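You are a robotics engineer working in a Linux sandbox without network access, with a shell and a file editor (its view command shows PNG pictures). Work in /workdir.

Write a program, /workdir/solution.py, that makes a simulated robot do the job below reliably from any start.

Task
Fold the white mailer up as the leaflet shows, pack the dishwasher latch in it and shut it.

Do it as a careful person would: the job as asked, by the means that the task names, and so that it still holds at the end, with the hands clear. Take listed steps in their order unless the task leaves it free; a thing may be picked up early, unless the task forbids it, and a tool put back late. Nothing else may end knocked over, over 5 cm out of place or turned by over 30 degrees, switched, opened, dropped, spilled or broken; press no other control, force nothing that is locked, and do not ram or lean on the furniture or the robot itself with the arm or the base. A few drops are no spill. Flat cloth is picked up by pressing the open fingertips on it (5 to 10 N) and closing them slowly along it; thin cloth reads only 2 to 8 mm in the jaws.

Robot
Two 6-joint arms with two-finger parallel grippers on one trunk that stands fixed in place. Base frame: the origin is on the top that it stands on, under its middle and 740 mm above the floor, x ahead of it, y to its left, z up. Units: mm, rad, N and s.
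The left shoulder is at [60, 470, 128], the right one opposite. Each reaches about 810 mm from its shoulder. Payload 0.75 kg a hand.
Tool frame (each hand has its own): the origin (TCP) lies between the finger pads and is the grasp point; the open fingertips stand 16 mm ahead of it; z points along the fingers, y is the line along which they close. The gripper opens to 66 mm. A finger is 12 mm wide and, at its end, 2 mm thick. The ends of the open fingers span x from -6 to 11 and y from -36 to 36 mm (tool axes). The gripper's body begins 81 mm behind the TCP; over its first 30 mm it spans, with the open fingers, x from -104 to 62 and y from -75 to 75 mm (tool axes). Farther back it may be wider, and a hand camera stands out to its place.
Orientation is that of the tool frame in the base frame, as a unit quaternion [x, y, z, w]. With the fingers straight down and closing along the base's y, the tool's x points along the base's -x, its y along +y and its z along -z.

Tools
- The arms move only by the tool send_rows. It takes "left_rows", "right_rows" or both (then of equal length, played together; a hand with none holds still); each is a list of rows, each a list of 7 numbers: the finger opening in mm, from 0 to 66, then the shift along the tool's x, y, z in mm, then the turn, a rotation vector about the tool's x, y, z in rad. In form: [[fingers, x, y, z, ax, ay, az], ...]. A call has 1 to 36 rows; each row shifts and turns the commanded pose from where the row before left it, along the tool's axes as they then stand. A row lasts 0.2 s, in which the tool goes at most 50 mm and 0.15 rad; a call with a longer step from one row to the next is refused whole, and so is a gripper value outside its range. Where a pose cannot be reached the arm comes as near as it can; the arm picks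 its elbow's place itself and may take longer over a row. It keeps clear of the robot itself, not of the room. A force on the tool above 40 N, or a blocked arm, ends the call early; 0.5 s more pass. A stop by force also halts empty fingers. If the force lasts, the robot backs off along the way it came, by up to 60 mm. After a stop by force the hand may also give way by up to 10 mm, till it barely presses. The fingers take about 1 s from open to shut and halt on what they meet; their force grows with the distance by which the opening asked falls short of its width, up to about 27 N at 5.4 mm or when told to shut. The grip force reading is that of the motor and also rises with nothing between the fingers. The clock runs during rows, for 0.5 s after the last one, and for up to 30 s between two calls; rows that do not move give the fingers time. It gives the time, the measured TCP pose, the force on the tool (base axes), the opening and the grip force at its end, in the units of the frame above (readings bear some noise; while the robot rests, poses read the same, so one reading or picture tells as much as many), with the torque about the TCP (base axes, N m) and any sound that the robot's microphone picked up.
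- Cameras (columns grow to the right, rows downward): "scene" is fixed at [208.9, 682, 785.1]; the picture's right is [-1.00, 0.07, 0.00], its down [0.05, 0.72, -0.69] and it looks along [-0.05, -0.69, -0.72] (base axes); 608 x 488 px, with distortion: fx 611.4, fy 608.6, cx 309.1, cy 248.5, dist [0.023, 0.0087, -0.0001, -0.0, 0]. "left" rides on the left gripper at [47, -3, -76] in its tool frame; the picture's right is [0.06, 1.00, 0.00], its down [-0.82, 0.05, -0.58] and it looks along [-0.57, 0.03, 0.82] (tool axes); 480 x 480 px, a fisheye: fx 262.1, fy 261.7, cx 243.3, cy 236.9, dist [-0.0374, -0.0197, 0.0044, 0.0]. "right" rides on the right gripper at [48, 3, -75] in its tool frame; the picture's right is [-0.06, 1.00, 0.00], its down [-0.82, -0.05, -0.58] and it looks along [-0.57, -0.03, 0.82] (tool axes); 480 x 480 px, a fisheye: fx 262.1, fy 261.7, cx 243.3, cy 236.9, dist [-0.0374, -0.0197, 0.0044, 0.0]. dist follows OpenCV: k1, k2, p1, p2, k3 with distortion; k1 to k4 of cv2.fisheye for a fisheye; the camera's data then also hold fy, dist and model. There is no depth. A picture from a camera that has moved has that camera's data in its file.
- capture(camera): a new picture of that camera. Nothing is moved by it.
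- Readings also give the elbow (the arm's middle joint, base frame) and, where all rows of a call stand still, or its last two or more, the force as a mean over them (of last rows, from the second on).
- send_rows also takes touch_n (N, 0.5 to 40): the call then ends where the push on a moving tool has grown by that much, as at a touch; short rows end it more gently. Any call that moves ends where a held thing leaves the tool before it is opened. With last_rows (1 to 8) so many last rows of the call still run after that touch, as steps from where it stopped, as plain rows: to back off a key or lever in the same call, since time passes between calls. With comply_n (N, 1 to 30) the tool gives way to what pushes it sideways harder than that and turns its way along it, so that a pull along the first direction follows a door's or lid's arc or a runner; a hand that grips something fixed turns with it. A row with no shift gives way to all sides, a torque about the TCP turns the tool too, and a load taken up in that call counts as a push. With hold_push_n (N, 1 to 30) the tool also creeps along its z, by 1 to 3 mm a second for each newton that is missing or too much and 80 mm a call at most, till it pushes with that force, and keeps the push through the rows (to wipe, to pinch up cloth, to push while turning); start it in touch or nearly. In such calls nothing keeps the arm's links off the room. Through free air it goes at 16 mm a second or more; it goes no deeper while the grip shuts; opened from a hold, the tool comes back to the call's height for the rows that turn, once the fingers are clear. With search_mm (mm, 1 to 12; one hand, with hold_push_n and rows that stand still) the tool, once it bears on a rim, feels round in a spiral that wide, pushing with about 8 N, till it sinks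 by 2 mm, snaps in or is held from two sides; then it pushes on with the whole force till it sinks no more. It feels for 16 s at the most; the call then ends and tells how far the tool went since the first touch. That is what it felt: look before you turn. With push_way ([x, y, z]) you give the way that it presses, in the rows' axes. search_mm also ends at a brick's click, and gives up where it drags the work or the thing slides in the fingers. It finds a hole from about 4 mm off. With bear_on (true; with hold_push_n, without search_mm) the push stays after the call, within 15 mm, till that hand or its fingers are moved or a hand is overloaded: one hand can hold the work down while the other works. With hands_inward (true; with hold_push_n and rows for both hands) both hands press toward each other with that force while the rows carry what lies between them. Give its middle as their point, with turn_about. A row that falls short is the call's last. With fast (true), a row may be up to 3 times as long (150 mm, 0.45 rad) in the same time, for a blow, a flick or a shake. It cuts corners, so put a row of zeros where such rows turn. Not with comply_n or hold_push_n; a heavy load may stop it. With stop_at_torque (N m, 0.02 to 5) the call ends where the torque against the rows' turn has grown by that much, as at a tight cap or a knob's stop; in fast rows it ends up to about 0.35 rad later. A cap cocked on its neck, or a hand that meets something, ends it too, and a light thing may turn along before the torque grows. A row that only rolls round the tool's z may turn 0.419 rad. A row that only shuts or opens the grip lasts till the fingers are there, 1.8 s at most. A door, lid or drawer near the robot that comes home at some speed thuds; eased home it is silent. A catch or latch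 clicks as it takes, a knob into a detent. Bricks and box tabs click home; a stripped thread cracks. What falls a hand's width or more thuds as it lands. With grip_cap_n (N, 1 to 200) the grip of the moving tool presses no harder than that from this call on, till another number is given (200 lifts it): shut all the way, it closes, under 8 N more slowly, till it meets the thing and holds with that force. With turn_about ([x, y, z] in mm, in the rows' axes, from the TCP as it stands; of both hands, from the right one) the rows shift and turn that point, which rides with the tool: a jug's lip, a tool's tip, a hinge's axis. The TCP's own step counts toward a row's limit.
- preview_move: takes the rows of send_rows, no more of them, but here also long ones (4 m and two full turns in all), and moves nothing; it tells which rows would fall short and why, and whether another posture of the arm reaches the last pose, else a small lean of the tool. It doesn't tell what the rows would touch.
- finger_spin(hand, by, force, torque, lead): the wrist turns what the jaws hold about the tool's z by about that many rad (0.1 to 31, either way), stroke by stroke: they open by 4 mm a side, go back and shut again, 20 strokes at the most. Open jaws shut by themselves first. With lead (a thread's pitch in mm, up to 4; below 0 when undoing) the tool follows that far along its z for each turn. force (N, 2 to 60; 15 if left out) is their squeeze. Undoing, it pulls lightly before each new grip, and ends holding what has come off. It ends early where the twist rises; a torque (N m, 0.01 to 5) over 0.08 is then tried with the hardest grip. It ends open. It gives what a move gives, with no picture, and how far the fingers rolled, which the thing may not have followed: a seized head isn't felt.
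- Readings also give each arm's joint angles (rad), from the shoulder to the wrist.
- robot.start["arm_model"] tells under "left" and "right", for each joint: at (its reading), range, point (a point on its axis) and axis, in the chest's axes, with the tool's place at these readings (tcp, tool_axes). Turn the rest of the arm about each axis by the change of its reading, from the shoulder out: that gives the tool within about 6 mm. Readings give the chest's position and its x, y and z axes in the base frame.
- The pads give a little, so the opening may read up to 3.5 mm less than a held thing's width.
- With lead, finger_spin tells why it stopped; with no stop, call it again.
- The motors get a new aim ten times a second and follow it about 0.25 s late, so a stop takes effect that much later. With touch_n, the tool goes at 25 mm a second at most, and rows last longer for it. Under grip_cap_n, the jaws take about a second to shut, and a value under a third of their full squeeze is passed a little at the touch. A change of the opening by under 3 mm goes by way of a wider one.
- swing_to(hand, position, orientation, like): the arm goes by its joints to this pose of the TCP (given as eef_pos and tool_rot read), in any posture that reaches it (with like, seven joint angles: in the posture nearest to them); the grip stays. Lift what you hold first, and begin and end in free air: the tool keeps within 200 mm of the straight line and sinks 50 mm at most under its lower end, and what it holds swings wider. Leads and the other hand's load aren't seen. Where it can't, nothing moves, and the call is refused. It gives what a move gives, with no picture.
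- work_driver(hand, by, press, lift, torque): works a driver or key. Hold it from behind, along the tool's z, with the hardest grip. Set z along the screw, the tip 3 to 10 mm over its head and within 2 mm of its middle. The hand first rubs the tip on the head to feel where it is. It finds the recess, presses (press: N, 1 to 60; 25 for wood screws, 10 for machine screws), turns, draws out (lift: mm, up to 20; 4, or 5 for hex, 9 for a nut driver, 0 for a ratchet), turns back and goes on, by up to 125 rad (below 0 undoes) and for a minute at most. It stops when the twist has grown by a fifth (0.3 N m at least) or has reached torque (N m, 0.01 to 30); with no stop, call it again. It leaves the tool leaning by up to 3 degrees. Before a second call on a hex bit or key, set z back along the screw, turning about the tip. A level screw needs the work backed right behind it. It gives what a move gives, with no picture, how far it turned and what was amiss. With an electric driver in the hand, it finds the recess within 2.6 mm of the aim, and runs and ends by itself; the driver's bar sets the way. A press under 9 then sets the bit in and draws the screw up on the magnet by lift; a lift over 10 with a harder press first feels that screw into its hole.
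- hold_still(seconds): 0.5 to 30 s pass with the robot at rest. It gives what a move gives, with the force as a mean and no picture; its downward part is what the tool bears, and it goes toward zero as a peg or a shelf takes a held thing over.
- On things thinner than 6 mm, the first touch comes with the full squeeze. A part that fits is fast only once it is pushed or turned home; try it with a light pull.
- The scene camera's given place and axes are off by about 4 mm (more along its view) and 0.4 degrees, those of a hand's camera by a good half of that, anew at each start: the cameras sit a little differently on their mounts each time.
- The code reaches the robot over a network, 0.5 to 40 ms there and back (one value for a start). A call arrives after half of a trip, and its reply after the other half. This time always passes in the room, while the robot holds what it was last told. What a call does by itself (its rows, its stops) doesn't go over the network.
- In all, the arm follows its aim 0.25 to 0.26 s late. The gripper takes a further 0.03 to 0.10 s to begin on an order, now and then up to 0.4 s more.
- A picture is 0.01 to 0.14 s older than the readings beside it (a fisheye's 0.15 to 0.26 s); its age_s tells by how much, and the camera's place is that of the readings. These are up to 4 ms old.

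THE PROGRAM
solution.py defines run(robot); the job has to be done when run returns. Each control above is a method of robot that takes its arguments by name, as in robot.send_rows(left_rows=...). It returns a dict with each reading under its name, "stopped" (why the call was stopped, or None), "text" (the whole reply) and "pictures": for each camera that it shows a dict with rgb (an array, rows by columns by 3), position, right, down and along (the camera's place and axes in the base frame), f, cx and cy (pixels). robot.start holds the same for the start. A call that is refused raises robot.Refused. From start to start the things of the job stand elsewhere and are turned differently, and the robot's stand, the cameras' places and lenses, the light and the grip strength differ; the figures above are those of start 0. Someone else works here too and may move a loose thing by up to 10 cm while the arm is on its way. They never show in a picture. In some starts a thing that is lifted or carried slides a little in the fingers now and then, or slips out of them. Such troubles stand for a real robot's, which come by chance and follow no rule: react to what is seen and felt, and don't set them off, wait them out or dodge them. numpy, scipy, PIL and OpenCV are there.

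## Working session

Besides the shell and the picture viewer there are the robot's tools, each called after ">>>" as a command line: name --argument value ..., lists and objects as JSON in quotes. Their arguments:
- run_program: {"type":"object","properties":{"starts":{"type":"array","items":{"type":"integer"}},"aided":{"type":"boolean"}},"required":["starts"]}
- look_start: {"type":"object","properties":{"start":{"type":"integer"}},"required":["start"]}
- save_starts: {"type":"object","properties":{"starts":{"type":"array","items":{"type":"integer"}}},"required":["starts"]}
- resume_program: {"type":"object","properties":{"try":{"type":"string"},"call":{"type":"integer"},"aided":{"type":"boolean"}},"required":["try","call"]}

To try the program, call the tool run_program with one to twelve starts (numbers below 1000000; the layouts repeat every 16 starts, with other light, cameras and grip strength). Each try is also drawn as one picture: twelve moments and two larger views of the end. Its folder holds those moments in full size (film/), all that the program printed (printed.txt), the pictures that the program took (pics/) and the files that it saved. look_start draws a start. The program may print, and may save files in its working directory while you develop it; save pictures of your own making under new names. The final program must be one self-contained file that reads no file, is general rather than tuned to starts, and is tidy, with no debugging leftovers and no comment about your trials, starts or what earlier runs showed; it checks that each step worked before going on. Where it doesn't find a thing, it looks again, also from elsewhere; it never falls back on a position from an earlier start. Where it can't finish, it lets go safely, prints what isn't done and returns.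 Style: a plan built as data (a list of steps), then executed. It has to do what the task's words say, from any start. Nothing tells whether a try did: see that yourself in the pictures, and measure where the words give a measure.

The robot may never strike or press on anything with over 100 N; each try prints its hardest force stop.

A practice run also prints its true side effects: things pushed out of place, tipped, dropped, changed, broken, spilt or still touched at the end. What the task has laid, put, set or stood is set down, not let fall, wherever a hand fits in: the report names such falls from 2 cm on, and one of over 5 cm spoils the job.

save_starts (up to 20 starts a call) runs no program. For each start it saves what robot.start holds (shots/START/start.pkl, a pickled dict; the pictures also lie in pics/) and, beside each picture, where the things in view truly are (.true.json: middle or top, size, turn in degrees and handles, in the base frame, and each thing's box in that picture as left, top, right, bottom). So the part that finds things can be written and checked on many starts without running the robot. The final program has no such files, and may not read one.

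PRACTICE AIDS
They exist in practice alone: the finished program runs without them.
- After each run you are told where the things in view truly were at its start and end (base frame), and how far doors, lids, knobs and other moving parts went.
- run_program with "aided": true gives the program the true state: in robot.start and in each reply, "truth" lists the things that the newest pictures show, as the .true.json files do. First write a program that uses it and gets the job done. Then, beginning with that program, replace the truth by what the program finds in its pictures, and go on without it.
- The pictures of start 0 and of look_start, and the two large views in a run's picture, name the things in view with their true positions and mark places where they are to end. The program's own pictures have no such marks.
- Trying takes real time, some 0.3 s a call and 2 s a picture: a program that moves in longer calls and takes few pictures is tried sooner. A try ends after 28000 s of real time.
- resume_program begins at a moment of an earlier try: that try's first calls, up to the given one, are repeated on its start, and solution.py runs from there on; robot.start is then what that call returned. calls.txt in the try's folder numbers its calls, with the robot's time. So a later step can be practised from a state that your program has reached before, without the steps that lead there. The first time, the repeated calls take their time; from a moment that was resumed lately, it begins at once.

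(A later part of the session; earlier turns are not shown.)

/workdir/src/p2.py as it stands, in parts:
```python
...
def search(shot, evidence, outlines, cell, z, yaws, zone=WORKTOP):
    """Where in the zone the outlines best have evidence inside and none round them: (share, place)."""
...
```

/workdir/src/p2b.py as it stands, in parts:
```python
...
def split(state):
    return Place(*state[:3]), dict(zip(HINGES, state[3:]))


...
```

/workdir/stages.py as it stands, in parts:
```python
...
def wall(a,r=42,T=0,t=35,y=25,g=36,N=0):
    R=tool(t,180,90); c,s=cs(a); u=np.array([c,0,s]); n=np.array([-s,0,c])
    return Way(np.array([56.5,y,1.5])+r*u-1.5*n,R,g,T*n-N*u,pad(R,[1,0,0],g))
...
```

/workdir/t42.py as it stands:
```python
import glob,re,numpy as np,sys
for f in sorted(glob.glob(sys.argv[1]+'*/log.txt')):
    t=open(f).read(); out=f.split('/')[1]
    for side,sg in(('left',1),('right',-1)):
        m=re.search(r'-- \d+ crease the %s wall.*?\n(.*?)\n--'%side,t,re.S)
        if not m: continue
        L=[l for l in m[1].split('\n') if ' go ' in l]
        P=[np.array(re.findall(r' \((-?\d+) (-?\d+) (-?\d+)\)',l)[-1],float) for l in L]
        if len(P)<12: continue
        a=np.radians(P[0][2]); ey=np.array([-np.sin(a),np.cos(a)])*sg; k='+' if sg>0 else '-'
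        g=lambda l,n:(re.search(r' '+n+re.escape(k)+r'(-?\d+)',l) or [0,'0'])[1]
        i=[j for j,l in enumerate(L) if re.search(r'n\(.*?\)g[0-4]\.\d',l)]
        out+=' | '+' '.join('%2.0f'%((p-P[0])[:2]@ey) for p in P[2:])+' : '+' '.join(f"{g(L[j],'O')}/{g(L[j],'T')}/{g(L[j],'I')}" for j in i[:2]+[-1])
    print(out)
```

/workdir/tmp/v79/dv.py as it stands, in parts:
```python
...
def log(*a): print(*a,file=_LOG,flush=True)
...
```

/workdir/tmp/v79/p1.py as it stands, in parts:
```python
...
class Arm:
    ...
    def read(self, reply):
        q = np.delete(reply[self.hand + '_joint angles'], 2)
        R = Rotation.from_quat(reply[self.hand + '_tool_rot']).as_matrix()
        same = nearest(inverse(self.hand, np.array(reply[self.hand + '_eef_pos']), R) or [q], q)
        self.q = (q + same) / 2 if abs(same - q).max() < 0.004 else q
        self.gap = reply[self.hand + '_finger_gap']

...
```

>>> run_program --starts '[122,125,58,59,102,101,97,121]' --aided true

```text
start 122: the program ran to its end; ended at 821 s after 437 calls; force stops 0; side effects: none; picture: runs/081_start122/film.png
truly, at the start (base frame, mm): white mailer middle [192.0, -127.0, 2.0], turned 83.0 degrees; dishwasher latch middle [75.0, 308.0, 12.0], turned 117.0 degrees; white mailer inside top [188.0, -126.0, 3.0], turned 83.0 degrees; white mailer left front ear middle [257.0, -251.0, 2.0], turned to -0.0 degrees (shut 90.0, open 0.0); white mailer right inner wall middle [215.0, 48.0, 2.0], turned to 0.0 degrees (shut 90.0, open 0.0); white mailer front wall middle [273.0, -137.0, 2.0], turned to 0.0 degrees (shut 90.0, open 0.0); white mailer right front ear middle [287.0, -24.0, 2.0], turned to -0.0 degrees (shut 90.0, open 0.0); white mailer right wall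 top middle [211.0, 20.0, 2.0], turned to 0.0 degrees (shut 90.0, open 0.0); white mailer left outer wall middle [177.0, -245.0, 2.0], turned to -0.0 degrees (shut 90.0, open 0.0); white mailer left wall top middle [173.0, -273.0, 2.0], turned to 0.0 degrees (shut 90.0, open 0.0); white mailer right outer wall middle [207.0, -9.0, 2.0], turned to -0.0 degrees (shut 90.0, open 0.0); white mailer left inner wall middle [169.0, -302.0, 2.0], turned to 0.0 degrees (shut 90.0, open 0.0); white mailer left back ear middle [97.0, -230.0, 2.0], turned to 0.0 degrees (shut 90.0, open 0.0); white mailer back wall middle [110.0, -116.0, 2.0], turned to -0.0 degrees (shut 90.0, open 0.0); white mailer right back ear middle [127.0, -3.0, 2.0], turned to 0.0 degrees (shut 90.0, open 0.0); white mailer left lid wing middle [16.0, -205.0, 2.0], turned to 0.0 degrees (shut 90.0, open 0.0)
truly, at the end (base frame, mm): white mailer middle [226.0, 4.0, 2.0], turned 116.0 degrees; dishwasher latch middle [68.0, 246.0, 12.0], turned 135.0 degrees; white mailer inside top [223.0, 3.0, 3.0], turned 116.0 degrees; white mailer left lid wing middle [217.0, -111.0, 109.0], turned to 7.2 degrees (shut 90.0, open 0.0); white mailer tuck flap middle [169.0, -23.0, 184.0], turned to 0.0 degrees (shut 90.0, open 0.0); white mailer right lid wing middle [128.0, 69.0, 109.0], turned to 1.2 degrees (shut 90.0, open 0.0); white mailer left wall top middle [265.0, -77.0, 53.0], turned to 81.0 degrees (shut 90.0, open 0.0); white mailer lid middle [171.0, -22.0, 107.0], turned to 0.8 degrees (shut 90.0, open 0.0); white mailer right wall top middle [187.0, 86.0, 53.0], turned to 81.0 degrees (shut 90.0, open 0.0); white mailer left outer wall middle [267.0, -80.0, 27.0], turned to 89.5 degrees (shut 90.0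, open 0.0); white mailer left inner wall middle [263.0, -74.0, 29.0], turned to 98.1 degrees (shut 90.0, open 0.0); white mailer right inner wall middle [189.0, 82.0, 29.0], turned to 98.1 degrees (shut 90.0, open 0.0); white mailer right outer wall middle [186.0, 89.0, 27.0], turned to 89.5 degrees (shut 90.0, open 0.0); white mailer front wall middle [278.0, 29.0, 27.0], turned to 87.4 degrees (shut 90.0, open 0.0); white mailer right back ear middle [158.0, 71.0, 27.0], turned to 89.5 degrees (shut 90.0, open 0.0); white mailer back wall middle [174.0, -21.0, 27.0], turned to 87.3 degrees (shut 90.0, open 0.0)
truly, parts that move: white mailer left front ear turns from 90 (shut) to 0 (open) degrees: -0 at the start, -27.7 to 157.2 on the way, 89.5 at the end; white mailer right inner wall turns from 90 (shut) to 0 (open) degrees: 0 at the start, 0 to 109.7 on the way, 98.1 at the end; white mailer front wall turns from 90 (shut) to 0 (open) degrees: 0 at the start, 0 to 146.1 on the way, 87.4 at the end; white mailer right front ear turns from 90 (shut) to 0 (open) degrees: -0 at the start, -27.7 to 156.8 on the way, 89.5 at the end; white mailer right wall top turns from 90 (shut) to 0 (open) degrees: 0 at the start, 0 to 91.9 on the way, 81 at the end; white mailer left outer wall turns from 90 (shut) to 0 (open) degrees: -0 at the start, -0 to 89.9 on the way, 89.5 at the end; white mailer left wall top turns from 90 (shut) to 0 (open) degrees: 0 at the start, 0 to 101.7 on the way, 81 at the end; white mailer right outer wall turns from 90 (shut) to 0 (open) degrees: -0 at the start, -0.1 to 90.4 on the way, 89.5 at the end

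start 125: the program ran to its end; ended at 796 s after 409 calls; force stops 0; side effects: none; picture: runs/081_start125/film.png
truly, at the start (base frame, mm): white mailer middle [202.0, -15.0, 2.0], turned 125.0 degrees; dishwasher latch middle [105.0, 213.0, 12.0], turned -47.0 degrees; white mailer inside top [198.0, -18.0, 3.0], turned 125.0 degrees; white mailer left front ear middle [333.0, -63.0, 2.0], turned to -0.0 degrees (shut 90.0, open 0.0); white mailer left outer wall middle [270.0, -113.0, 2.0], turned to -0.0 degrees (shut 90.0, open 0.0); white mailer left wall top middle [286.0, -137.0, 2.0], turned to 0.0 degrees (shut 90.0, open 0.0); white mailer front wall middle [269.0, 31.0, 2.0], turned to 0.0 degrees (shut 90.0, open 0.0); white mailer left inner wall middle [302.0, -160.0, 2.0], turned to 0.0 degrees (shut 90.0, open 0.0); white mailer left back ear middle [201.0, -156.0, 2.0], turned to 0.0 degrees (shut 90.0, open 0.0); white mailer back wall middle [134.0, -62.0, 2.0], turned to -0.0 degrees (shut 90.0, open 0.0); white mailer right front ear middle [203.0, 125.0, 2.0], turned to -0.0 degrees (shut 90.0, open 0.0); white mailer right outer wall middle [134.0, 82.0, 2.0], turned to -0.0 degrees (shut 90.0, open 0.0); white mailer left lid wing middle [124.0, -192.0, 2.0], turned to 0.0 degrees (shut 90.0, open 0.0); white mailer right wall top middle [117.0, 106.0, 2.0], turned to 0.0 degrees (shut 90.0, open 0.0); white mailer lid middle [68.0, -108.0, 2.0], turned to -0.0 degrees (shut 90.0, open 0.0); white mailer right back ear middle [70.0, 33.0, 2.0], turned to 0.0 degrees (shut 90.0, open 0.0)
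truly, at the end (base frame, mm): white mailer middle [221.0, 2.0, 2.0], turned 114.0 degrees; dishwasher latch middle [105.0, 213.0, 12.0], turned -47.0 degrees; white mailer inside top [217.0, 0.0, 3.0], turned 114.0 degrees; white mailer left lid wing middle [210.0, -113.0, 109.0], turned to 6.2 degrees (shut 90.0, open 0.0); white mailer tuck flap middle [165.0, -23.0, 184.0], turned to 0.1 degrees (shut 90.0, open 0.0); white mailer lid middle [167.0, -23.0, 107.0], turned to 0.7 degrees (shut 90.0, open 0.0); white mailer left wall top middle [258.0, -81.0, 53.0], turned to 82.2 degrees (shut 90.0, open 0.0); white mailer right lid wing middle [126.0, 69.0, 109.0], turned to 1.2 degrees (shut 90.0, open 0.0); white mailer right wall top middle [184.0, 84.0, 53.0], turned to 80.4 degrees (shut 90.0, open 0.0); white mailer left outer wall middle [259.0, -84.0, 27.0], turned to 89.5 degrees (shut 90.0, open 0.0); white mailer left inner wall middle [256.0, -77.0, 28.0], turned to 96.9 degrees (shut 90.0, open 0.0); white mailer right inner wall middle [185.0, 80.0, 29.0], turned to 98.7 degrees (shut 90.0, open 0.0); white mailer right outer wall middle [182.0, 87.0, 27.0], turned to 89.5 degrees (shut 90.0, open 0.0); white mailer front wall middle [274.0, 26.0, 27.0], turned to 86.4 degrees (shut 90.0, open 0.0); white mailer right back ear middle [154.0, 70.0, 27.0], turned to 89.5 degrees (shut 90.0, open 0.0); white mailer back wall middle [169.0, -22.0, 27.0], turned to 88.1 degrees (shut 90.0, open 0.0)
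truly, parts that move: white mailer left front ear turns from 90 (shut) to 0 (open) degrees: -0 at the start, -24.4 to 160.9 on the way, 89.5 at the end; white mailer left outer wall turns from 90 (shut) to 0 (open) degrees: -0 at the start, -0 to 89.8 on the way, 89.5 at the end; white mailer left wall top turns from 90 (shut) to 0 (open) degrees: 0 at the start, 0 to 102.8 on the way, 82.2 at the end; white mailer front wall turns from 90 (shut) to 0 (open) degrees: 0 at the start, 0 to 144.9 on the way, 86.4 at the end; white mailer left inner wall turns from 90 (shut) to 0 (open) degrees: 0 at the start, 0 to 106.8 on the way, 96.9 at the end; white mailer left back ear turns from 90 (shut) to 0 (open) degrees: 0 at the start, -6.3 to 152.5 on the way, 89.5 at the end; white mailer back wall turns from 90 (shut) to 0 (open) degrees: -0 at the start, -0 to 88.6 on the way, 88.1 at the end; white mailer right front ear turns from 90 (shut) to 0 (open) degrees: -0 at the start, -24.4 to 156.8 on the way, 89.5 at the end

start 58: the program ran to its end; ended at 803 s after 432 calls; force stops 0; side effects: none; picture: runs/081_start58/film.png
truly, at the start (base frame, mm): white mailer middle [192.0, -127.0, 2.0], turned 83.0 degrees; dishwasher latch middle [75.0, 308.0, 12.0], turned 117.0 degrees; white mailer inside top [188.0, -126.0, 3.0], turned 83.0 degrees; white mailer front wall middle [273.0, -137.0, 2.0], turned to 0.0 degrees (shut 90.0, open 0.0); white mailer left front ear middle [257.0, -251.0, 2.0], turned to -0.0 degrees (shut 90.0, open 0.0); white mailer right inner wall middle [215.0, 48.0, 2.0], turned to 0.0 degrees (shut 90.0, open 0.0); white mailer right front ear middle [287.0, -24.0, 2.0], turned to -0.0 degrees (shut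 90.0, open 0.0); white mailer right wall top middle [211.0, 20.0, 2.0], turned to 0.0 degrees (shut 90.0, open 0.0); white mailer right outer wall middle [207.0, -9.0, 2.0], turned to -0.0 degrees (shut 90.0, open 0.0); white mailer left outer wall middle [177.0, -245.0, 2.0], turned to -0.0 degrees (shut 90.0, open 0.0); white mailer left wall top middle [173.0, -274.0, 2.0], turned to 0.0 degrees (shut 90.0, open 0.0); white mailer left inner wall middle [169.0, -302.0, 2.0], turned to 0.0 degrees (shut 90.0, open 0.0); white mailer back wall middle [110.0, -116.0, 2.0], turned to -0.0 degrees (shut 90.0, open 0.0); white mailer right back ear middle [127.0, -3.0, 2.0], turned to 0.0 degrees (shut 90.0, open 0.0); white mailer left back ear middle [97.0, -230.0, 2.0], turned to 0.0 degrees (shut 90.0, open 0.0); white mailer lid middle [31.0, -106.0, 2.0], turned to -0.0 degrees (shut 90.0, open 0.0)
truly, at the end (base frame, mm): white mailer middle [224.0, 4.0, 2.0], turned 116.0 degrees; dishwasher latch middle [68.0, 245.0, 12.0], turned 135.0 degrees; white mailer inside top [221.0, 2.0, 3.0], turned 116.0 degrees; white mailer left lid wing middle [215.0, -112.0, 109.0], turned to 5.8 degrees (shut 90.0, open 0.0); white mailer tuck flap middle [167.0, -24.0, 184.0], turned to 0.1 degrees (shut 90.0, open 0.0); white mailer lid middle [170.0, -23.0, 107.0], turned to 0.7 degrees (shut 90.0, open 0.0); white mailer left wall top middle [264.0, -78.0, 53.0], turned to 81.1 degrees (shut 90.0, open 0.0); white mailer right lid wing middle [126.0, 67.0, 109.0], turned to 1.2 degrees (shut 90.0, open 0.0); white mailer right wall top middle [185.0, 85.0, 53.0], turned to 80.3 degrees (shut 90.0, open 0.0); white mailer left outer wall middle [265.0, -81.0, 27.0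], turned to 89.5 degrees (shut 90.0, open 0.0); white mailer left inner wall middle [262.0, -74.0, 29.0], turned to 98.0 degrees (shut 90.0, open 0.0); white mailer right inner wall middle [186.0, 81.0, 29.0], turned to 98.7 degrees (shut 90.0, open 0.0); white mailer right outer wall middle [183.0, 88.0, 27.0], turned to 89.5 degrees (shut 90.0, open 0.0); white mailer front wall middle [276.0, 29.0, 27.0], turned to 87.3 degrees (shut 90.0, open 0.0); white mailer right back ear middle [155.0, 70.0, 27.0], turned to 89.5 degrees (shut 90.0, open 0.0); white mailer back wall middle [172.0, -22.0, 27.0], turned to 87.3 degrees (shut 90.0, open 0.0)
truly, parts that move: white mailer front wall turns from 90 (shut) to 0 (open) degrees: 0 at the start, 0 to 144.9 on the way, 87.3 at the end; white mailer left front ear turns from 90 (shut) to 0 (open) degrees: -0 at the start, -24.3 to 158.1 on the way, 89.5 at the end; white mailer right inner wall turns from 90 (shut) to 0 (open) degrees: 0 at the start, 0 to 109.4 on the way, 98.7 at the end; white mailer right front ear turns from 90 (shut) to 0 (open) degrees: -0 at the start, -24.3 to 155.4 on the way, 89.5 at the end; white mailer right wall top turns from 90 (shut) to 0 (open) degrees: 0 at the start, 0 to 96.8 on the way, 80.3 at the end; white mailer right outer wall turns from 90 (shut) to 0 (open) degrees: -0 at the start, -0.1 to 90.4 on the way, 89.5 at the end; white mailer left outer wall turns from 90 (shut) to 0 (open) degrees: -0 at the start, -0 to 89.9 on the way, 89.5 at the end; white mailer left wall top turns from 90 (shut) to 0 (open) degrees: 0 at the start, 0 to 96.6 on the way, 81.1 at the end

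start 59: the program ran to its end; ended at 788 s after 408 calls; force stops 0; side effects: none; picture: runs/081_start59/film.png
truly, at the start (base frame, mm): white mailer middle [200.0, -152.0, 2.0], turned 57.0 degrees; dishwasher latch middle [194.0, 173.0, 12.0], turned -146.0 degrees; white mailer inside top [197.0, -150.0, 3.0], turned 57.0 degrees; white mailer right inner wall middle [295.0, -4.0, 2.0], turned to 0.0 degrees (shut 90.0, open 0.0); white mailer right wall top middle [280.0, -27.0, 2.0], turned to 0.0 degrees (shut 90.0, open 0.0); white mailer right outer wall middle [264.0, -52.0, 2.0], turned to -0.0 degrees (shut 90.0, open 0.0); white mailer right front ear middle [330.0, -99.0, 2.0], turned to -0.0 degrees (shut 90.0, open 0.0); white mailer right back ear middle [194.0, -12.0, 2.0], turned to 0.0 degrees (shut 90.0, open 0.0); white mailer front wall middle [269.0, -196.0, 2.0], turned to 0.0 degrees (shut 90.0, open 0.0); white mailer left front ear middle [206.0, -292.0, 2.0], turned to -0.0 degrees (shut 90.0, open 0.0); white mailer right lid wing middle [116.0, 21.0, 2.0], turned to 0.0 degrees (shut 90.0, open 0.0); white mailer left outer wall middle [136.0, -252.0, 2.0], turned to -0.0 degrees (shut 90.0, open 0.0); white mailer left wall top middle [120.0, -276.0, 2.0], turned to 0.0 degrees (shut 90.0, open 0.0); white mailer back wall middle [131.0, -108.0, 2.0], turned to -0.0 degrees (shut 90.0, open 0.0); white mailer left inner wall middle [105.0, -300.0, 2.0], turned to 0.0 degrees (shut 90.0, open 0.0); white mailer left back ear middle [70.0, -205.0, 2.0], turned to 0.0 degrees (shut 90.0, open 0.0)
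truly, at the end (base frame, mm): white mailer middle [219.0, -8.0, 2.0], turned 115.0 degrees; dishwasher latch middle [69.0, 243.0, 12.0], turned 135.0 degrees; white mailer inside top [215.0, -9.0, 3.0], turned 115.0 degrees; white mailer left lid wing middle [207.0, -124.0, 109.0], turned to 5.7 degrees (shut 90.0, open 0.0); white mailer tuck flap middle [161.0, -34.0, 184.0], turned to 0.1 degrees (shut 90.0, open 0.0); white mailer lid middle [163.0, -33.0, 107.0], turned to 0.7 degrees (shut 90.0, open 0.0); white mailer left wall top middle [257.0, -89.0, 53.0], turned to 81.6 degrees (shut 90.0, open 0.0); white mailer right lid wing middle [121.0, 58.0, 109.0], turned to 1.2 degrees (shut 90.0, open 0.0); white mailer right wall top middle [181.0, 74.0, 53.0], turned to 81.3 degrees (shut 90.0, open 0.0); white mailer left outer wall middle [258.0, -92.0, 27.0], turned to 89.5 degrees (shut 90.0, open 0.0); white mailer left inner wall middle [255.0, -86.0, 29.0], turned to 97.5 degrees (shut 90.0, open 0.0); white mailer right front ear middle [211.0, 88.0, 27.0], turned to 89.5 degrees (shut 90.0, open 0.0); white mailer right inner wall middle [183.0, 71.0, 29.0], turned to 97.8 degrees (shut 90.0, open 0.0); white mailer right outer wall middle [180.0, 77.0, 27.0], turned to 89.5 degrees (shut 90.0, open 0.0); white mailer front wall middle [272.0, 17.0, 27.0], turned to 86.6 degrees (shut 90.0, open 0.0); white mailer right back ear middle [151.0, 60.0, 27.0], turned to 89.5 degrees (shut 90.0, open 0.0)
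truly, parts that move: white mailer right inner wall turns from 90 (shut) to 0 (open) degrees: 0 at the start, 0 to 108.4 on the way, 97.8 at the end; white mailer right wall top turns from 90 (shut) to 0 (open) degrees: 0 at the start, 0 to 101 on the way, 81.3 at the end; white mailer right outer wall turns from 90 (shut) to 0 (open) degrees: -0 at the start, -0.1 to 90.4 on the way, 89.5 at the end; white mailer right front ear turns from 90 (shut) to 0 (open) degrees: -0 at the start, -25.4 to 157.7 on the way, 89.5 at the end; white mailer right back ear turns from 90 (shut) to 0 (open) degrees: 0 at the start, -4.8 to 150.3 on the way, 89.5 at the end; white mailer front wall turns from 90 (shut) to 0 (open) degrees: 0 at the start, 0 to 145.3 on the way, 86.6 at the end; white mailer left front ear turns from 90 (shut) to 0 (open) degrees: -0 at the start, -25.4 to 157.1 on the way, 89.5 at the end; white mailer right lid wing turns from 90 (shut) to 0 (open) degrees: 0 at the start, 0 to 1.5 on the way, 1.2 at the end

start 102: the program ran to its end; ended at 798 s after 417 calls; force stops 0; side effects: none; picture: runs/081_start102/film.png
truly, at the start (base frame, mm): white mailer middle [151.0, -111.0, 2.0], turned 111.0 degrees; dishwasher latch middle [170.0, 201.0, 12.0], turned -95.0 degrees; white mailer inside top [147.0, -113.0, 3.0], turned 111.0 degrees; white mailer right front ear middle [186.0, 24.0, 2.0], turned to -0.0 degrees (shut 90.0, open 0.0); white mailer left front ear middle [267.0, -190.0, 2.0], turned to -0.0 degrees (shut 90.0, open 0.0); white mailer front wall middle [228.0, -83.0, 2.0], turned to 0.0 degrees (shut 90.0, open 0.0); white mailer left inner wall middle [213.0, -276.0, 2.0], turned to 0.0 degrees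 (shut 90.0, open 0.0); white mailer left wall top middle [203.0, -250.0, 2.0], turned to 0.0 degrees (shut 90.0, open 0.0); white mailer left outer wall middle [193.0, -223.0, 2.0], turned to -0.0 degrees (shut 90.0, open 0.0); white mailer right outer wall middle [109.0, 0.0, 2.0], turned to -0.0 degrees (shut 90.0, open 0.0); white mailer right wall top middle [99.0, 27.0, 2.0], turned to 0.0 degrees (shut 90.0, open 0.0); white mailer right inner wall middle [89.0, 54.0, 2.0], turned to 0.0 degrees (shut 90.0, open 0.0); white mailer left back ear middle [116.0, -247.0, 2.0], turned to 0.0 degrees (shut 90.0, open 0.0); white mailer back wall middle [74.0, -140.0, 2.0], turned to -0.0 degrees (shut 90.0, open 0.0); white mailer right back ear middle [35.0, -32.0, 2.0], turned to 0.0 degrees (shut 90.0, open 0.0); white mailer left lid wing middle [33.0, -263.0, 2.0], turned to 0.0 degrees (shut 90.0, open 0.0)
truly, at the end (base frame, mm): white mailer middle [216.0, 1.0, 2.0], turned 114.0 degrees; dishwasher latch middle [70.0, 242.0, 12.0], turned -49.0 degrees; white mailer inside top [212.0, -1.0, 3.0], turned 114.0 degrees; white mailer left lid wing middle [204.0, -115.0, 109.0], turned to 6.0 degrees (shut 90.0, open 0.0); white mailer tuck flap middle [158.0, -25.0, 184.0], turned to 0.1 degrees (shut 90.0, open 0.0); white mailer right lid wing middle [120.0, 67.0, 109.0], turned to 1.2 degrees (shut 90.0, open 0.0); white mailer lid middle [161.0, -24.0, 107.0], turned to 0.6 degrees (shut 90.0, open 0.0); white mailer left wall top middle [253.0, -81.0, 53.0], turned to 81.5 degrees (shut 90.0, open 0.0); white mailer right wall top middle [178.0, 83.0, 53.0], turned to 81.6 degrees (shut 90.0, open 0.0); white mailer left outer wall middle [254.0,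 -84.0, 27.0], turned to 89.5 degrees (shut 90.0, open 0.0); white mailer left inner wall middle [251.0, -78.0, 29.0], turned to 97.6 degrees (shut 90.0, open 0.0); white mailer right inner wall middle [180.0, 79.0, 29.0], turned to 97.5 degrees (shut 90.0, open 0.0); white mailer right outer wall middle [177.0, 86.0, 27.0], turned to 89.5 degrees (shut 90.0, open 0.0); white mailer front wall middle [267.0, 24.0, 27.0], turned to 90.4 degrees (shut 90.0, open 0.0); white mailer right back ear middle [148.0, 69.0, 27.0], turned to 89.5 degrees (shut 90.0, open 0.0); white mailer back wall middle [163.0, -23.0, 27.0], turned to 87.6 degrees (shut 90.0, open 0.0)
truly, parts that move: white mailer right front ear turns from 90 (shut) to 0 (open) degrees: -0 at the start, -23.1 to 155.7 on the way, 89.5 at the end; white mailer left front ear turns from 90 (shut) to 0 (open) degrees: -0 at the start, -23.1 to 159.7 on the way, 89.5 at the end; white mailer front wall turns from 90 (shut) to 0 (open) degrees: 0 at the start, 0 to 144.5 on the way, 90.4 at the end; white mailer left inner wall turns from 90 (shut) to 0 (open) degrees: 0 at the start, 0 to 109.9 on the way, 97.6 at the end; white mailer left wall top turns from 90 (shut) to 0 (open) degrees: 0 at the start, 0 to 98.4 on the way, 81.5 at the end; white mailer left outer wall turns from 90 (shut) to 0 (open) degrees: -0 at the start, -0 to 90 on the way, 89.5 at the end; white mailer right outer wall turns from 90 (shut) to 0 (open) degrees: -0 at the start, -0.1 to 90.4 on the way, 89.5 at the end; white mailer right wall top turns from 90 (shut) to 0 (open) degrees: 0 at the start, 0 to 102.2 on the way, 81.6 at the end

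start 101: the program ran to its end; ended at 777 s after 402 calls; force stops 0; side effects: none; picture: runs/081_start101/film.png
truly, at the start (base frame, mm): white mailer middle [137.0, -112.0, 2.0], turned 77.0 degrees; dishwasher latch middle [57.0, 242.0, 12.0], turned -146.0 degrees; white mailer inside top [133.0, -111.0, 3.0], turned 77.0 degrees; white mailer right front ear middle [242.0, -19.0, 2.0], turned to -0.0 degrees (shut 90.0, open 0.0); white mailer right inner wall middle [177.0, 60.0, 2.0], turned to 0.0 degrees (shut 90.0, open 0.0); white mailer right wall top middle [171.0, 32.0, 2.0], turned to 0.0 degrees (shut 90.0, open 0.0); white mailer left front ear middle [190.0, -242.0, 2.0], turned to -0.0 degrees (shut 90.0, open 0.0); white mailer right outer wall middle [164.0, 4.0, 2.0], turned to -0.0 degrees (shut 90.0, open 0.0); white mailer front wall middle [217.0, -130.0, 2.0], turned to 0.0 degrees (shut 90.0, open 0.0); white mailer right back ear middle [85.0, 18.0, 2.0], turned to 0.0 degrees (shut 90.0, open 0.0); white mailer left outer wall middle [110.0, -228.0, 2.0], turned to -0.0 degrees (shut 90.0, open 0.0); white mailer left wall top middle [104.0, -256.0, 2.0], turned to 0.0 degrees (shut 90.0, open 0.0); white mailer left inner wall middle [97.0, -283.0, 2.0], turned to 0.0 degrees (shut 90.0, open 0.0); white mailer back wall middle [57.0, -93.0, 2.0], turned to -0.0 degrees (shut 90.0, open 0.0); white mailer lid middle [-21.0, -75.0, 2.0], turned to -0.0 degrees (shut 90.0, open 0.0)
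truly, at the end (base frame, mm): white mailer middle [219.0, -2.0, 2.0], turned 115.0 degrees; dishwasher latch middle [57.0, 242.0, 12.0], turned -146.0 degrees; white mailer inside top [215.0, -4.0, 3.0], turned 115.0 degrees; white mailer left lid wing middle [207.0, -118.0, 109.0], turned to 7.1 degrees (shut 90.0, open 0.0); white mailer tuck flap middle [160.0, -29.0, 184.0], turned to 0.0 degrees (shut 90.0, open 0.0); white mailer left wall top middle [257.0, -84.0, 53.0], turned to 82.3 degrees (shut 90.0, open 0.0); white mailer lid middle [163.0, -28.0, 107.0], turned to 0.5 degrees (shut 90.0, open 0.0); white mailer right lid wing middle [121.0, 63.0, 109.0], turned to 1.1 degrees (shut 90.0, open 0.0); white mailer right wall top middle [181.0, 80.0, 53.0], turned to 85.6 degrees (shut 90.0, open 0.0); white mailer left outer wall middle [258.0, -87.0, 27.0], turned to 89.5 degrees (shut 90.0, open 0.0); white mailer left inner wall middle [255.0, -81.0, 28.0], turned to 96.8 degrees (shut 90.0, open 0.0); white mailer right inner wall middle [182.0, 76.0, 28.0], turned to 93.5 degrees (shut 90.0, open 0.0); white mailer right outer wall middle [179.0, 82.0, 27.0], turned to 89.4 degrees (shut 90.0, open 0.0); white mailer front wall middle [271.0, 22.0, 27.0], turned to 86.6 degrees (shut 90.0, open 0.0); white mailer right back ear middle [151.0, 65.0, 27.0], turned to 89.5 degrees (shut 90.0, open 0.0); white mailer back wall middle [166.0, -27.0, 27.0], turned to 87.1 degrees (shut 90.0, open 0.0)
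truly, parts that move: white mailer right front ear turns from 90 (shut) to 0 (open) degrees: -0 at the start, -25 to 157 on the way, 89.4 at the end; white mailer right inner wall turns from 90 (shut) to 0 (open) degrees: 0 at the start, 0 to 108.9 on the way, 93.5 at the end; white mailer right wall top turns from 90 (shut) to 0 (open) degrees: 0 at the start, 0 to 105.2 on the way, 85.6 at the end; white mailer left front ear turns from 90 (shut) to 0 (open) degrees: -0 at the start, -25 to 155.8 on the way, 89.5 at the end; white mailer right outer wall turns from 90 (shut) to 0 (open) degrees: -0 at the start, -0.1 to 90.8 on the way, 89.4 at the end; white mailer front wall turns from 90 (shut) to 0 (open) degrees: 0 at the start, 0 to 145.1 on the way, 86.6 at the end; white mailer right back ear turns from 90 (shut) to 0 (open) degrees: 0 at the start, -6.8 to 153.2 on the way, 89.5 at the end; white mailer left outer wall turns from 90 (shut) to 0 (open) degrees: -0 at the start, -0 to 90.5 on the way, 89.5 at the end

start 97: the program ran to its end; ended at 808 s after 423 calls; force stops 0; side effects: none; picture: runs/081_start97/film.png
truly, at the start (base frame, mm): white mailer middle [165.0, -120.0, 2.0], turned 101.0 degrees; dishwasher latch middle [149.0, 223.0, 12.0], turned -95.0 degrees; white mailer inside top [161.0, -121.0, 3.0], turned 101.0 degrees; white mailer right front ear middle [223.0, 8.0, 2.0], turned to -0.0 degrees (shut 90.0, open 0.0); white mailer front wall middle [246.0, -105.0, 2.0], turned to 0.0 degrees (shut 90.0, open 0.0); white mailer left front ear middle [266.0, -217.0, 2.0], turned to -0.0 degrees (shut 90.0, open 0.0); white mailer right outer wall middle [143.0, -3.0, 2.0], turned to -0.0 degrees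 (shut 90.0, open 0.0); white mailer right wall top middle [138.0, 25.0, 2.0], turned to 0.0 degrees (shut 90.0, open 0.0); white mailer right inner wall middle [132.0, 53.0, 2.0], turned to 0.0 degrees (shut 90.0, open 0.0); white mailer left outer wall middle [187.0, -237.0, 2.0], turned to -0.0 degrees (shut 90.0, open 0.0); white mailer left wall top middle [193.0, -265.0, 2.0], turned to 0.0 degrees (shut 90.0, open 0.0); white mailer left inner wall middle [198.0, -293.0, 2.0], turned to 0.0 degrees (shut 90.0, open 0.0); white mailer left back ear middle [107.0, -247.0, 2.0], turned to 0.0 degrees (shut 90.0, open 0.0); white mailer right back ear middle [65.0, -22.0, 2.0], turned to 0.0 degrees (shut 90.0, open 0.0); white mailer back wall middle [85.0, -135.0, 2.0], turned to -0.0 degrees (shut 90.0, open 0.0); white mailer left lid wing middle [23.0, -249.0, 2.0], turned to 0.0 degrees (shut 90.0, open 0.0)
truly, at the end (base frame, mm): white mailer middle [227.0, 0.0, 2.0], turned 115.0 degrees; dishwasher latch middle [78.0, 244.0, 12.0], turned -45.0 degrees; white mailer inside top [223.0, -2.0, 3.0], turned 115.0 degrees; white mailer left lid wing middle [216.0, -116.0, 109.0], turned to 6.8 degrees (shut 90.0, open 0.0); white mailer tuck flap middle [169.0, -27.0, 184.0], turned to -0.0 degrees (shut 90.0, open 0.0); white mailer left wall top middle [265.0, -82.0, 53.0], turned to 82.2 degrees (shut 90.0, open 0.0); white mailer right lid wing middle [130.0, 66.0, 109.0], turned to 5.3 degrees (shut 90.0, open 0.0); white mailer lid middle [171.0, -26.0, 107.0], turned to 0.8 degrees (shut 90.0, open 0.0); white mailer right wall top middle [189.0, 82.0, 53.0], turned to 85.2 degrees (shut 90.0, open 0.0); white mailer left outer wall middle [267.0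, -85.0, 27.0], turned to 89.5 degrees (shut 90.0, open 0.0); white mailer left inner wall middle [264.0, -78.0, 28.0], turned to 96.9 degrees (shut 90.0, open 0.0); white mailer right front ear middle [218.0, 95.0, 26.0], turned to 89.5 degrees (shut 90.0, open 0.0); white mailer right inner wall middle [190.0, 78.0, 28.0], turned to 93.9 degrees (shut 90.0, open 0.0); white mailer right outer wall middle [187.0, 85.0, 27.0], turned to 89.4 degrees (shut 90.0, open 0.0); white mailer front wall middle [279.0, 24.0, 27.0], turned to 88.7 degrees (shut 90.0, open 0.0); white mailer right back ear middle [159.0, 68.0, 27.0], turned to 89.5 degrees (shut 90.0, open 0.0)
truly, parts that move: white mailer right front ear turns from 90 (shut) to 0 (open) degrees: -0 at the start, -24.5 to 160.7 on the way, 89.5 at the end; white mailer front wall turns from 90 (shut) to 0 (open) degrees: 0 at the start, 0 to 144.9 on the way, 88.7 at the end; white mailer left front ear turns from 90 (shut) to 0 (open) degrees: -0 at the start, -24.5 to 160.2 on the way, 89.5 at the end; white mailer right outer wall turns from 90 (shut) to 0 (open) degrees: -0 at the start, -0.1 to 90.6 on the way, 89.4 at the end; white mailer right wall top turns from 90 (shut) to 0 (open) degrees: 0 at the start, 0 to 97.3 on the way, 85.2 at the end; white mailer right inner wall turns from 90 (shut) to 0 (open) degrees: 0 at the start, 0 to 110.5 on the way, 93.9 at the end; white mailer left outer wall turns from 90 (shut) to 0 (open) degrees: -0 at the start, -0 to 89.9 on the way, 89.5 at the end; white mailer left wall top turns from 90 (shut) to 0 (open) degrees: 0 at the start, 0 to 97.4 on the way, 82.2 at the end

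start 121: the program ran to its end; ended at 809 s after 409 calls; force stops 0; side effects: none; picture: runs/081_start121/film.png
truly, at the start (base frame, mm): white mailer middle [239.0, -42.0, 2.0], turned 101.0 degrees; dishwasher latch middle [283.0, 200.0, 12.0], turned 150.0 degrees; white mailer inside top [235.0, -43.0, 3.0], turned 101.0 degrees; white mailer left front ear middle [340.0, -138.0, 2.0], turned to -0.0 degrees (shut 90.0, open 0.0); white mailer front wall middle [319.0, -26.0, 2.0], turned to 0.0 degrees (shut 90.0, open 0.0); white mailer left outer wall middle [262.0, -159.0, 2.0], turned to -0.0 degrees (shut 90.0, open 0.0); white mailer left wall top middle [268.0, -187.0, 2.0], turned to 0.0 degrees (shut 90.0, open 0.0); white mailer left inner wall middle [273.0, -215.0, 2.0], turned to 0.0 degrees (shut 90.0, open 0.0); white mailer left back ear middle [182.0, -170.0, 2.0], turned to 0.0 degrees (shut 90.0, open 0.0); white mailer back wall middle [158.0, -58.0, 2.0], turned to -0.0 degrees (shut 90.0, open 0.0); white mailer right front ear middle [295.0, 86.0, 2.0], turned to -0.0 degrees (shut 90.0, open 0.0); white mailer right inner wall middle [204.0, 131.0, 2.0], turned to 0.0 degrees (shut 90.0, open 0.0); white mailer right wall top middle [209.0, 103.0, 2.0], turned to 0.0 degrees (shut 90.0, open 0.0); white mailer right outer wall middle [215.0, 75.0, 2.0], turned to -0.0 degrees (shut 90.0, open 0.0); white mailer left lid wing middle [98.0, -173.0, 2.0], turned to 0.0 degrees (shut 90.0, open 0.0); white mailer right back ear middle [137.0, 54.0, 2.0], turned to 0.0 degrees (shut 90.0, open 0.0)
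truly, at the end (base frame, mm): white mailer middle [224.0, 1.0, 2.0], turned 116.0 degrees; dishwasher latch middle [72.0, 244.0, 12.0], turned 135.0 degrees; white mailer inside top [220.0, -1.0, 3.0], turned 116.0 degrees; white mailer left lid wing middle [216.0, -115.0, 109.0], turned to 7.1 degrees (shut 90.0, open 0.0); white mailer tuck flap middle [167.0, -27.0, 184.0], turned to 0.1 degrees (shut 90.0, open 0.0); white mailer lid middle [169.0, -26.0, 107.0], turned to 1.0 degrees (shut 90.0, open 0.0); white mailer left wall top middle [264.0, -80.0, 53.0], turned to 81.2 degrees (shut 90.0, open 0.0); white mailer right lid wing middle [125.0, 64.0, 109.0], turned to 1.2 degrees (shut 90.0, open 0.0); white mailer right wall top middle [184.0, 82.0, 53.0], turned to 86.6 degrees (shut 90.0, open 0.0); white mailer left outer wall middle [265.0, -83.0, 27.0], turned to 89.5 degrees (shut 90.0, open 0.0); white mailer left inner wall middle [262.0, -77.0, 29.0], turned to 97.9 degrees (shut 90.0, open 0.0); white mailer right inner wall middle [186.0, 78.0, 28.0], turned to 92.5 degrees (shut 90.0, open 0.0); white mailer right outer wall middle [183.0, 85.0, 27.0], turned to 89.4 degrees (shut 90.0, open 0.0); white mailer front wall middle [276.0, 26.0, 27.0], turned to 86.1 degrees (shut 90.0, open 0.0); white mailer right back ear middle [154.0, 67.0, 27.0], turned to 89.5 degrees (shut 90.0, open 0.0); white mailer back wall middle [172.0, -25.0, 27.0], turned to 87.2 degrees (shut 90.0, open 0.0)
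truly, parts that move: white mailer left front ear turns from 90 (shut) to 0 (open) degrees: -0 at the start, -27.4 to 158.2 on the way, 89.5 at the end; white mailer front wall turns from 90 (shut) to 0 (open) degrees: 0 at the start, 0 to 146 on the way, 86.1 at the end; white mailer left outer wall turns from 90 (shut) to 0 (open) degrees: -0 at the start, -0 to 89.9 on the way, 89.5 at the end; white mailer left wall top turns from 90 (shut) to 0 (open) degrees: 0 at the start, 0 to 95.6 on the way, 81.2 at the end; white mailer left inner wall turns from 90 (shut) to 0 (open) degrees: 0 at the start, 0 to 109 on the way, 97.9 at the end; white mailer left back ear turns from 90 (shut) to 0 (open) degrees: 0 at the start, -6 to 151.8 on the way, 89.5 at the end; white mailer back wall turns from 90 (shut) to 0 (open) degrees: -0 at the start, -0 to 87.5 on the way, 87.2 at the end; white mailer right front ear turns from 90 (shut) to 0 (open) degrees: -0 at the start, -27.4 to 156.9 on the way, 89.4 at the end
```

```bash
cd /workdir; python3 t42.py 'runs/081'; grep -h -E "FAILED|OVERRIDE|refused" runs/081*/log.txt | cut -c1-200; awk '/fold the left ears/,/roll the left/' runs/081_start122/log.txt | cut -c1-130;  awk '/crease the right/,/roll the right/' runs/081_start122/log.txt | cut -c1-90
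```

```text
081_start101 | -2 -2  1  1  1  1  1  1  1  2  1  0 : 23/17/0 8/105/0 18/61/0 | -2 -2 -1 -2 -1 -1 -1  0 -1 -1 -1 -3 : 17/17/6 7/101/4 18/59/0
081_start102 | -0 -0  0 -0 -1 -0 -0 -0 -0 -1 -1 -4 : 20/14/6 6/102/5 17/59/0 | -2 -2 -2 -2 -1 -1 -2 -2 -2 -2 -2 -3 : 18/13/8 5/97/9 16/57/0
081_start121 | -1 -0  2  1  1  1  1  1  1  1  1 -0 : 23/14/4 10/99/4 20/58/0 | -1 -1  0  0  0  1  1  2  2  1  1  0 : 16/19/4 10/88/14 19/54/0
081_start122 | -4 -5 -4 -5 -4 -5 -5 -5 -6 -6 -6 -8 : 20/10/9 3/91/16 14/53/5 | -4 -4 -0 -1 -1 -1 -1 -0 -1 -1 -1 -2 : 18/13/8 5/101/7 17/59/0
081_start125 | -0 -0  1  0  1  0  0  0  0  0  0 -0 : 22/15/4 11/96/5 18/56/0 | -2 -3 -0 -1 -1 -1 -1 -0 -0 -0 -0 -1 : 19/16/5 7/102/4 18/60/0
081_start58 |  0  0  1 -1 -1 -1 -1 -1 -1 -2 -2 -3 : 20/12/8 6/96/10 16/56/0 | -4 -4 -1 -2 -2 -2 -2 -2 -2 -2 -3 -4 : 17/12/10 4/95/12 16/56/0
081_start59 | -1 -1 -1 -3 -3 -3 -3 -3 -3 -3 -3 -4 : 20/13/7 6/98/7 15/58/0 | -3 -3  0  0  0  0  0  1  1  1  1 -1 : 18/16/5 10/99/4 20/58/0
081_start97 | -0 -0  2  1  0  0  0  0  0  0  0 -1 : 24/16/3 12/96/5 20/56/0 | -1 -2 -0 -0 -0 -0 -0  0  0 -0 -0 -1 : 18/18/4 10/93/10 18/56/0
   refused 103 swing_to it found no way there; nothing moved
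   refused 117 swing_to it found no way there; nothing moved
   refused 132 swing_to it found no way there; nothing moved
   refused 132 swing_to it found no way there; nothing moved
   refused 125 swing_to it found no way there; nothing moved
-- 13 fold the left ears in, after call 229 
     go 232 f(0 -2 -1)g0.0 (219 -109 -24) FE--13 F86 FE+-13 B78 W-7
     go 233 f(-1 -2 -1)g0.0 (219 -108 -24) FE--13 F86 FE+-13 B78 W-7
     go 236 n(9 14 2)g0.0 (218 -109 -24) FE--13 F85 FE+-23 B78 W-7
     go 237 n(2 1 2)g0.0 (218 -109 -24) FE--13 F79 FE+157 B78 W-7
     go 239 n(-1 2 0)g0.0 (218 -109 -24) FE--13 F79 FE+93 B78 W-7
     go 241 n(-3 -2 2)g0.0 (218 -109 -24) FE--13 F79 FE+93 B78 W-7
     go 242 n(-0 1 1)g0.0 (218 -109 -24) FE--13 F79 FE+100 B73 BE+149 W-7
     go 244 n(-1 -0 1)g0.0 (218 -110 -24) FE--13 F80 FE+75 B72 BE+90 W-7
     go 245 n(-1 0 2)g0.0 (218 -110 -24) FE--13 F80 FE+75 B72 BE+90 W-7
     go 246 n(0 -0 1)g0.0 (217 -110 -24) FE--13 F80 FE+75 B80 BE+90 W-7
     go 247 f(-1 0 -2)g0.0 (217 -110 -24) FE--13 F80 FE+75 B79 BE+90 W-7
   saw 254 q0.98 err (-3.7 -2.7 -1.2) | true (217 -110 -24) FE--13 F80 FE+75 B79 BE+90 W-7
-- 14 crease the left wall, after call 254 
     go 258 f(1 4 0)g40.0 n(-2 0 0)g65.9 (217 -110 -24) FE--13 F80 FE+75 B79 BE+90 W-7
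     go 259 f(0 4 -1)g1.9 (219 -111 -24) FE--13 F78 FE+75 B79 BE+90 W-7
     go 260 f(-0 1 -0)g1.9 (217 -114 -24) t8 FE--13 F82 FE+75 B78 BE+90 W-7
     go 261 n(-1 0 1)g65.9 (217 -115 -24) t8 FE--13 F82 FE+75 B78 BE+90 W-7
     go 262 f(0 1 1)g1.9 (217 -114 -24) t1 FE--13 I+4 F87 FE+75 T+5 O+9 B78 BE+90 W-7
     go 263 n(-1 2 -0)g35.9 (216 -115 -24) t1 FE--13 I+6 F87 FE+75 T+6 O+14 B78 BE+90 W-7
     go 264 n(-1 4 -2)g2.2 (216 -114 -24) FE--13 I+9 F88 FE+75 T+10 O+20 B78 BE+90 W-7
     go 265 f(-1 0 -2)g40.0 (216 -115 -24) t1 FE--13 I+10 F87 FE+75 T+10 O+17 B78 BE+90 W-7
     go 268 f(-2 -1 0)g0.0 (216 -115 -24) t1 FE--13 I+11 F87 FE+75 T+10 O+17 B78 BE+90 W-7
     go 269 f(-3 -2 -1)g0.0 (216 -115 -23) FE--13 I+10 F87 FE+75 T+10 O+20 B78 BE+90 W-7
     go 270 n(0 -5 3)g2.2 (216 -116 -23) FE--13 I+16 F87 FE+75 T+91 O+3 B78 BE+90 W-7
     go 272 n(-0 -1 -2)g1.9 (215 -116 -23) FE--13 I+7 F84 FE+78 T+65 O+24 B78 BE+90 W-7
     go 273 n(-1 -1 1)g36.3 (215 -116 -23) FE--13 I+5 F84 FE+78 T+53 O+14 B78 BE+90 W-7
     go 274 f(-1 1 -0)g0.0 (214 -117 -23) FE--13 I+5 F84 FE+78 T+53 O+14 B78 BE+90 W-7
   saw 281 q0.98 err (-3.9 -2.0 -1.3) | true (214 -117 -23) FE--13 I+5 F84 FE+78 T+53 O+14 B78 BE+90 W-7
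-- 15 roll the left wall over, after call 281 
-- 19 crease the right wall, after call 365 
     go 369 f(-0 -1 1)g40.0 n(-1 -1 -1)g65.9 (227 2 26) FE-93 I+97 F84 FE+89 T+82 O+90 BE-
     go 370 f(-0 -2 -1)g8.5 (226 4 26) FE-93 I+98 F84 FE+90 T+82 O+90 BE-90 B87 BE+90 W-7
     go 371 f(0 -2 -1)g8.5 (225 5 26) t8 FE-93 I+98 F84 FE+90 T+82 O+90 BE-90 B87 BE+90 W-
     go 372 n(-3 0 -3)g65.9 (225 5 26) t8 FE-93 I+98 F84 FE+90 T+82 O+90 BE-90 B87 BE+90 W
     go 373 f(-0 -0 0)g8.5 (226 2 26) t1 FE-93 I+98 F84 FE+90 T+82 O-7 T-4 O+90 I-3 BE-90 
     go 374 n(-1 1 -0)g36.3 (226 3 26) t1 FE-93 I+98 F84 FE+90 T+82 O-11 T-7 O+90 I-6 BE-9
     go 375 n(-0 2 -2)g2.6 (226 3 26) t1 FE-93 I+98 F84 FE+90 T+82 O-18 T-13 O+90 I-8 BE-9
     go 376 f(1 2 1)g39.6 (226 3 26) t1 FE-93 I+98 F84 FE+89 T+81 O-17 T-13 O+90 I-8 BE-90
     go 380 f(-3 -2 -3)g0.0 (226 3 26) t1 FE-93 I+98 F84 FE+89 T+81 O-17 T-14 O+90 I-8 BE-
     go 381 f(-2 -1 0)g0.0 (226 2 26) FE-93 I+98 F84 FE+89 T+81 O-23 T-11 O+90 I-6 BE-90 B
     go 382 n(-2 -4 1)g2.2 (226 3 26) FE-93 I+98 F84 FE+89 T+81 O-5 T-101 O+90 I-7 BE-90 B
     go 384 n(-1 -1 -1)g2.2 (226 3 26) FE-93 I+98 F84 FE+89 T+81 O-30 T-64 O+90 BE-90 B87 
     go 385 n(1 2 1)g36.3 (226 3 26) FE-93 I+98 F84 FE+89 T+81 O-17 T-59 O+90 BE-90 B87 BE
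     go 386 f(-0 -0 -2)g0.0 (226 4 26) FE-93 I+98 F84 FE+89 T+81 O-17 T-59 O+90 BE-90 B87 
   saw 393 q0.97 err (-2.2 -1.8 -1.6) T+89/81 I+88/98 BE-82/90 | true (226 4 26) FE-93 I+9
-- 20 roll the right wall over, after call 393 
```

```bash
cd /workdir && cat > t45.py <<'E'
import glob,re,numpy as np,sys
for side,sg in(('left',1),('right',-1)):
  rows=[]
  for f in sorted(glob.glob('runs/07[238]*/log.txt')+glob.glob('runs/081*/log.txt')):
    t=open(f).read()
    m=re.search(r'-- \d+ crease the %s wall.*?\n(.*?)\n--'%side,t,re.S)
    if not m: continue
    L=[l for l in m[1].split('\n') if ' go ' in l]
    P=[np.array(re.findall(r' \((-?\d+) (-?\d+) (-?\d+)\)',l)[-1],float) for l in L]
    if len(P)<12: continue
    a=np.radians(P[0][2]); ey=np.array([-np.sin(a),np.cos(a)])*sg; k='+' if sg>0 else '-'
    fm=lambda l:np.array(re.search(r'f\((\S+) (\S+) (\S+)\)',l).groups(),float)
    g=lambda l,n:float((re.search(r' '+n+re.escape(k)+r'(-?\d+)',l) or [0,'0'])[1])
    i=[j for j,l in enumerate(L) if re.search(r'n\(.*?\)g[0-4]\.\d',l)]
    rows.append((f.split('/')[1],fm(L[1])[1],fm(L[4])[1],(P[4]-P[0])[:2]@ey,(P[i[0]]-P[0])[:2]@ey,g(L[i[1]],'O'),g(L[i[1]],'T'),g(L[i[1]],'I')))
  A=np.array([r[1:] for r in rows]); d=A[:,1]-A[:,0]
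  print(side,len(A),'miss at grip mean/sd',A[:,0].mean().round(1),A[:,0].std().round(1),'after',A[:,1].mean().round(1),A[:,1].std().round(1),'slide',A[:,2].mean().round(1),A[:,2].std().round(1),'corr',np.corrcoef(d,A[:,2])[0,1].round(2),'resid',(A[:,2]-d).mean().round(1),(A[:,2]-d).std().round(1), 'corr after',np.corrcoef(A[:,1],A[:,2])[0,1].round(2))
  for r in rows:
    if r[0][:3]=='081' or abs(r[2]-r[1])>2: print('  ',r[0],*['%3.0f'%v for v in r[1:]])
E
python3 t45.py; grep -h -B0 -A0 "go .* n(.*)g0.0" runs/081*/log.txt | awk '{print}' | grep -E "n\((-?[0-9]{2}|-?[6-9]) |n\(-?[0-9]+ (-?[0-9]{2}|-?[6-9]) " | cut -c1-110 | head -20
```

```text
left 42 miss at grip mean/sd -0.9 1.3 after -0.2 0.7 slide 1.0 1.2 corr 0.87 resid 0.3 0.7 corr after 0.15
   072_start41  -1   2   3   0  12  92   9
   073_start53  -3  -0   2  -0  10  96   6
   073_start55  -3  -0   2  -2   6 101   5
   081_start101  -1  -0   1   1   8 105   0
   081_start102   1   1   0  -1   6 102   5
   081_start121  -1   0   2   1  10  99   4
   081_start122   4   1  -4  -4   3  91  16
   081_start125  -1   0   1   1  11  96   5
   081_start58  -1  -1   1  -1   6  96  10
   081_start59   1  -1  -1  -3   6  98   7
   081_start97  -1  -0   2   0  12  96   5
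right 37 miss at grip mean/sd -1.0 0.9 after -0.4 0.6 slide -0.4 1.1 corr -0.13 resid -1.0 1.7 corr after 0.23
   072_start35  -3  -0  -2  -3   4 103   6
   081_start101  -1  -1  -1  -1   7 101   4
   081_start102  -1  -1  -2  -1   5  97   9
   081_start121  -1   1   0   0  10  88  14
   081_start122  -2  -0  -0  -1   5 101   7
   081_start125  -0  -0  -0  -1   7 102   4
   081_start58  -2  -0  -1  -2   4  95  12
   081_start59  -1  -1   0   0  10  99   4
   081_start97  -1  -1  -0  -0  10  93  10
     go 221 n(8 14 2)g0.0 (212 -110 -25) FE+-19 FE--10 F85 B79 W-4
     go 236 n(9 14 2)g0.0 (218 -109 -24) FE--13 F85 FE+-23 B78 W-7
```

```bash
cd /workdir && cat > t46.py <<'E'
import glob,re,numpy as np,collections
C=collections.defaultdict(list); N=0
for f in sorted(glob.glob('runs/07[38]*/log.txt')+glob.glob('runs/081*/log.txt')):
    N+=1; step=None; k=0
    for l in open(f):
        m=re.match(r'-- \d+ (.*?),',l)
        if m: step=m[1]; k=0; continue
        if ' go ' in l:
            k+=1
            for h,*v in re.findall(r'([nf])\((\S+) (\S+) (\S+)\)g',l):
                v=np.array(v,float)
                if np.linalg.norm(v)>9: C[step,k,h].append(f.split('/')[1][1:].replace('_start',':')+str(tuple(map(int,v))).replace(' ',''))
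print(N)
for k,v in C.items(): print(k,len(v),*v[:5])
E
python3 t46.py
```

```text
32
('fold the left ears in', 3, 'n') 9 73:48(10,14,2) 73:53(10,14,3) 73:59(9,11,1) 78:102(9,14,2) 78:103(11,14,3)
('fold the right ears in', 3, 'n') 3 73:49(6,12,2) 73:53(7,14,1) 78:103(9,15,2)
('roll the right wall over', 9, 'n') 11 73:49(0,-8,7) 73:53(0,-7,8) 73:54(0,-6,8) 73:55(0,-7,8) 73:61(0,-8,8)
('roll the right wall over', 10, 'n') 7 73:53(0,-8,7) 73:61(0,-7,9) 73:61(0,-1,10) 78:109(1,-8,11) 78:97(1,-4,12)
('roll the right wall over', 11, 'n') 6 73:53(0,-6,7) 73:61(0,-7,9) 78:109(-1,-6,8) 78:97(1,-4,10) 81:121(1,-5,8)
('roll the left wall over', 7, 'n') 1 73:58(0,-12,12)
('roll the right wall over', 8, 'n') 11 73:61(0,-6,7) 78:100(-2,-8,4) 78:101(-1,-8,8) 78:103(-1,-5,8) 78:109(0,-7,12)
('roll the left wall over', 10, 'n') 2 78:109(0,-4,9) 81:125(1,-4,14)
('roll the left wall over', 8, 'n') 1 81:125(-1,-6,8)
('roll the left wall over', 9, 'n') 1 81:125(-1,-5,8)
('roll the left wall over', 11, 'n') 1 81:125(1,-4,12)
```

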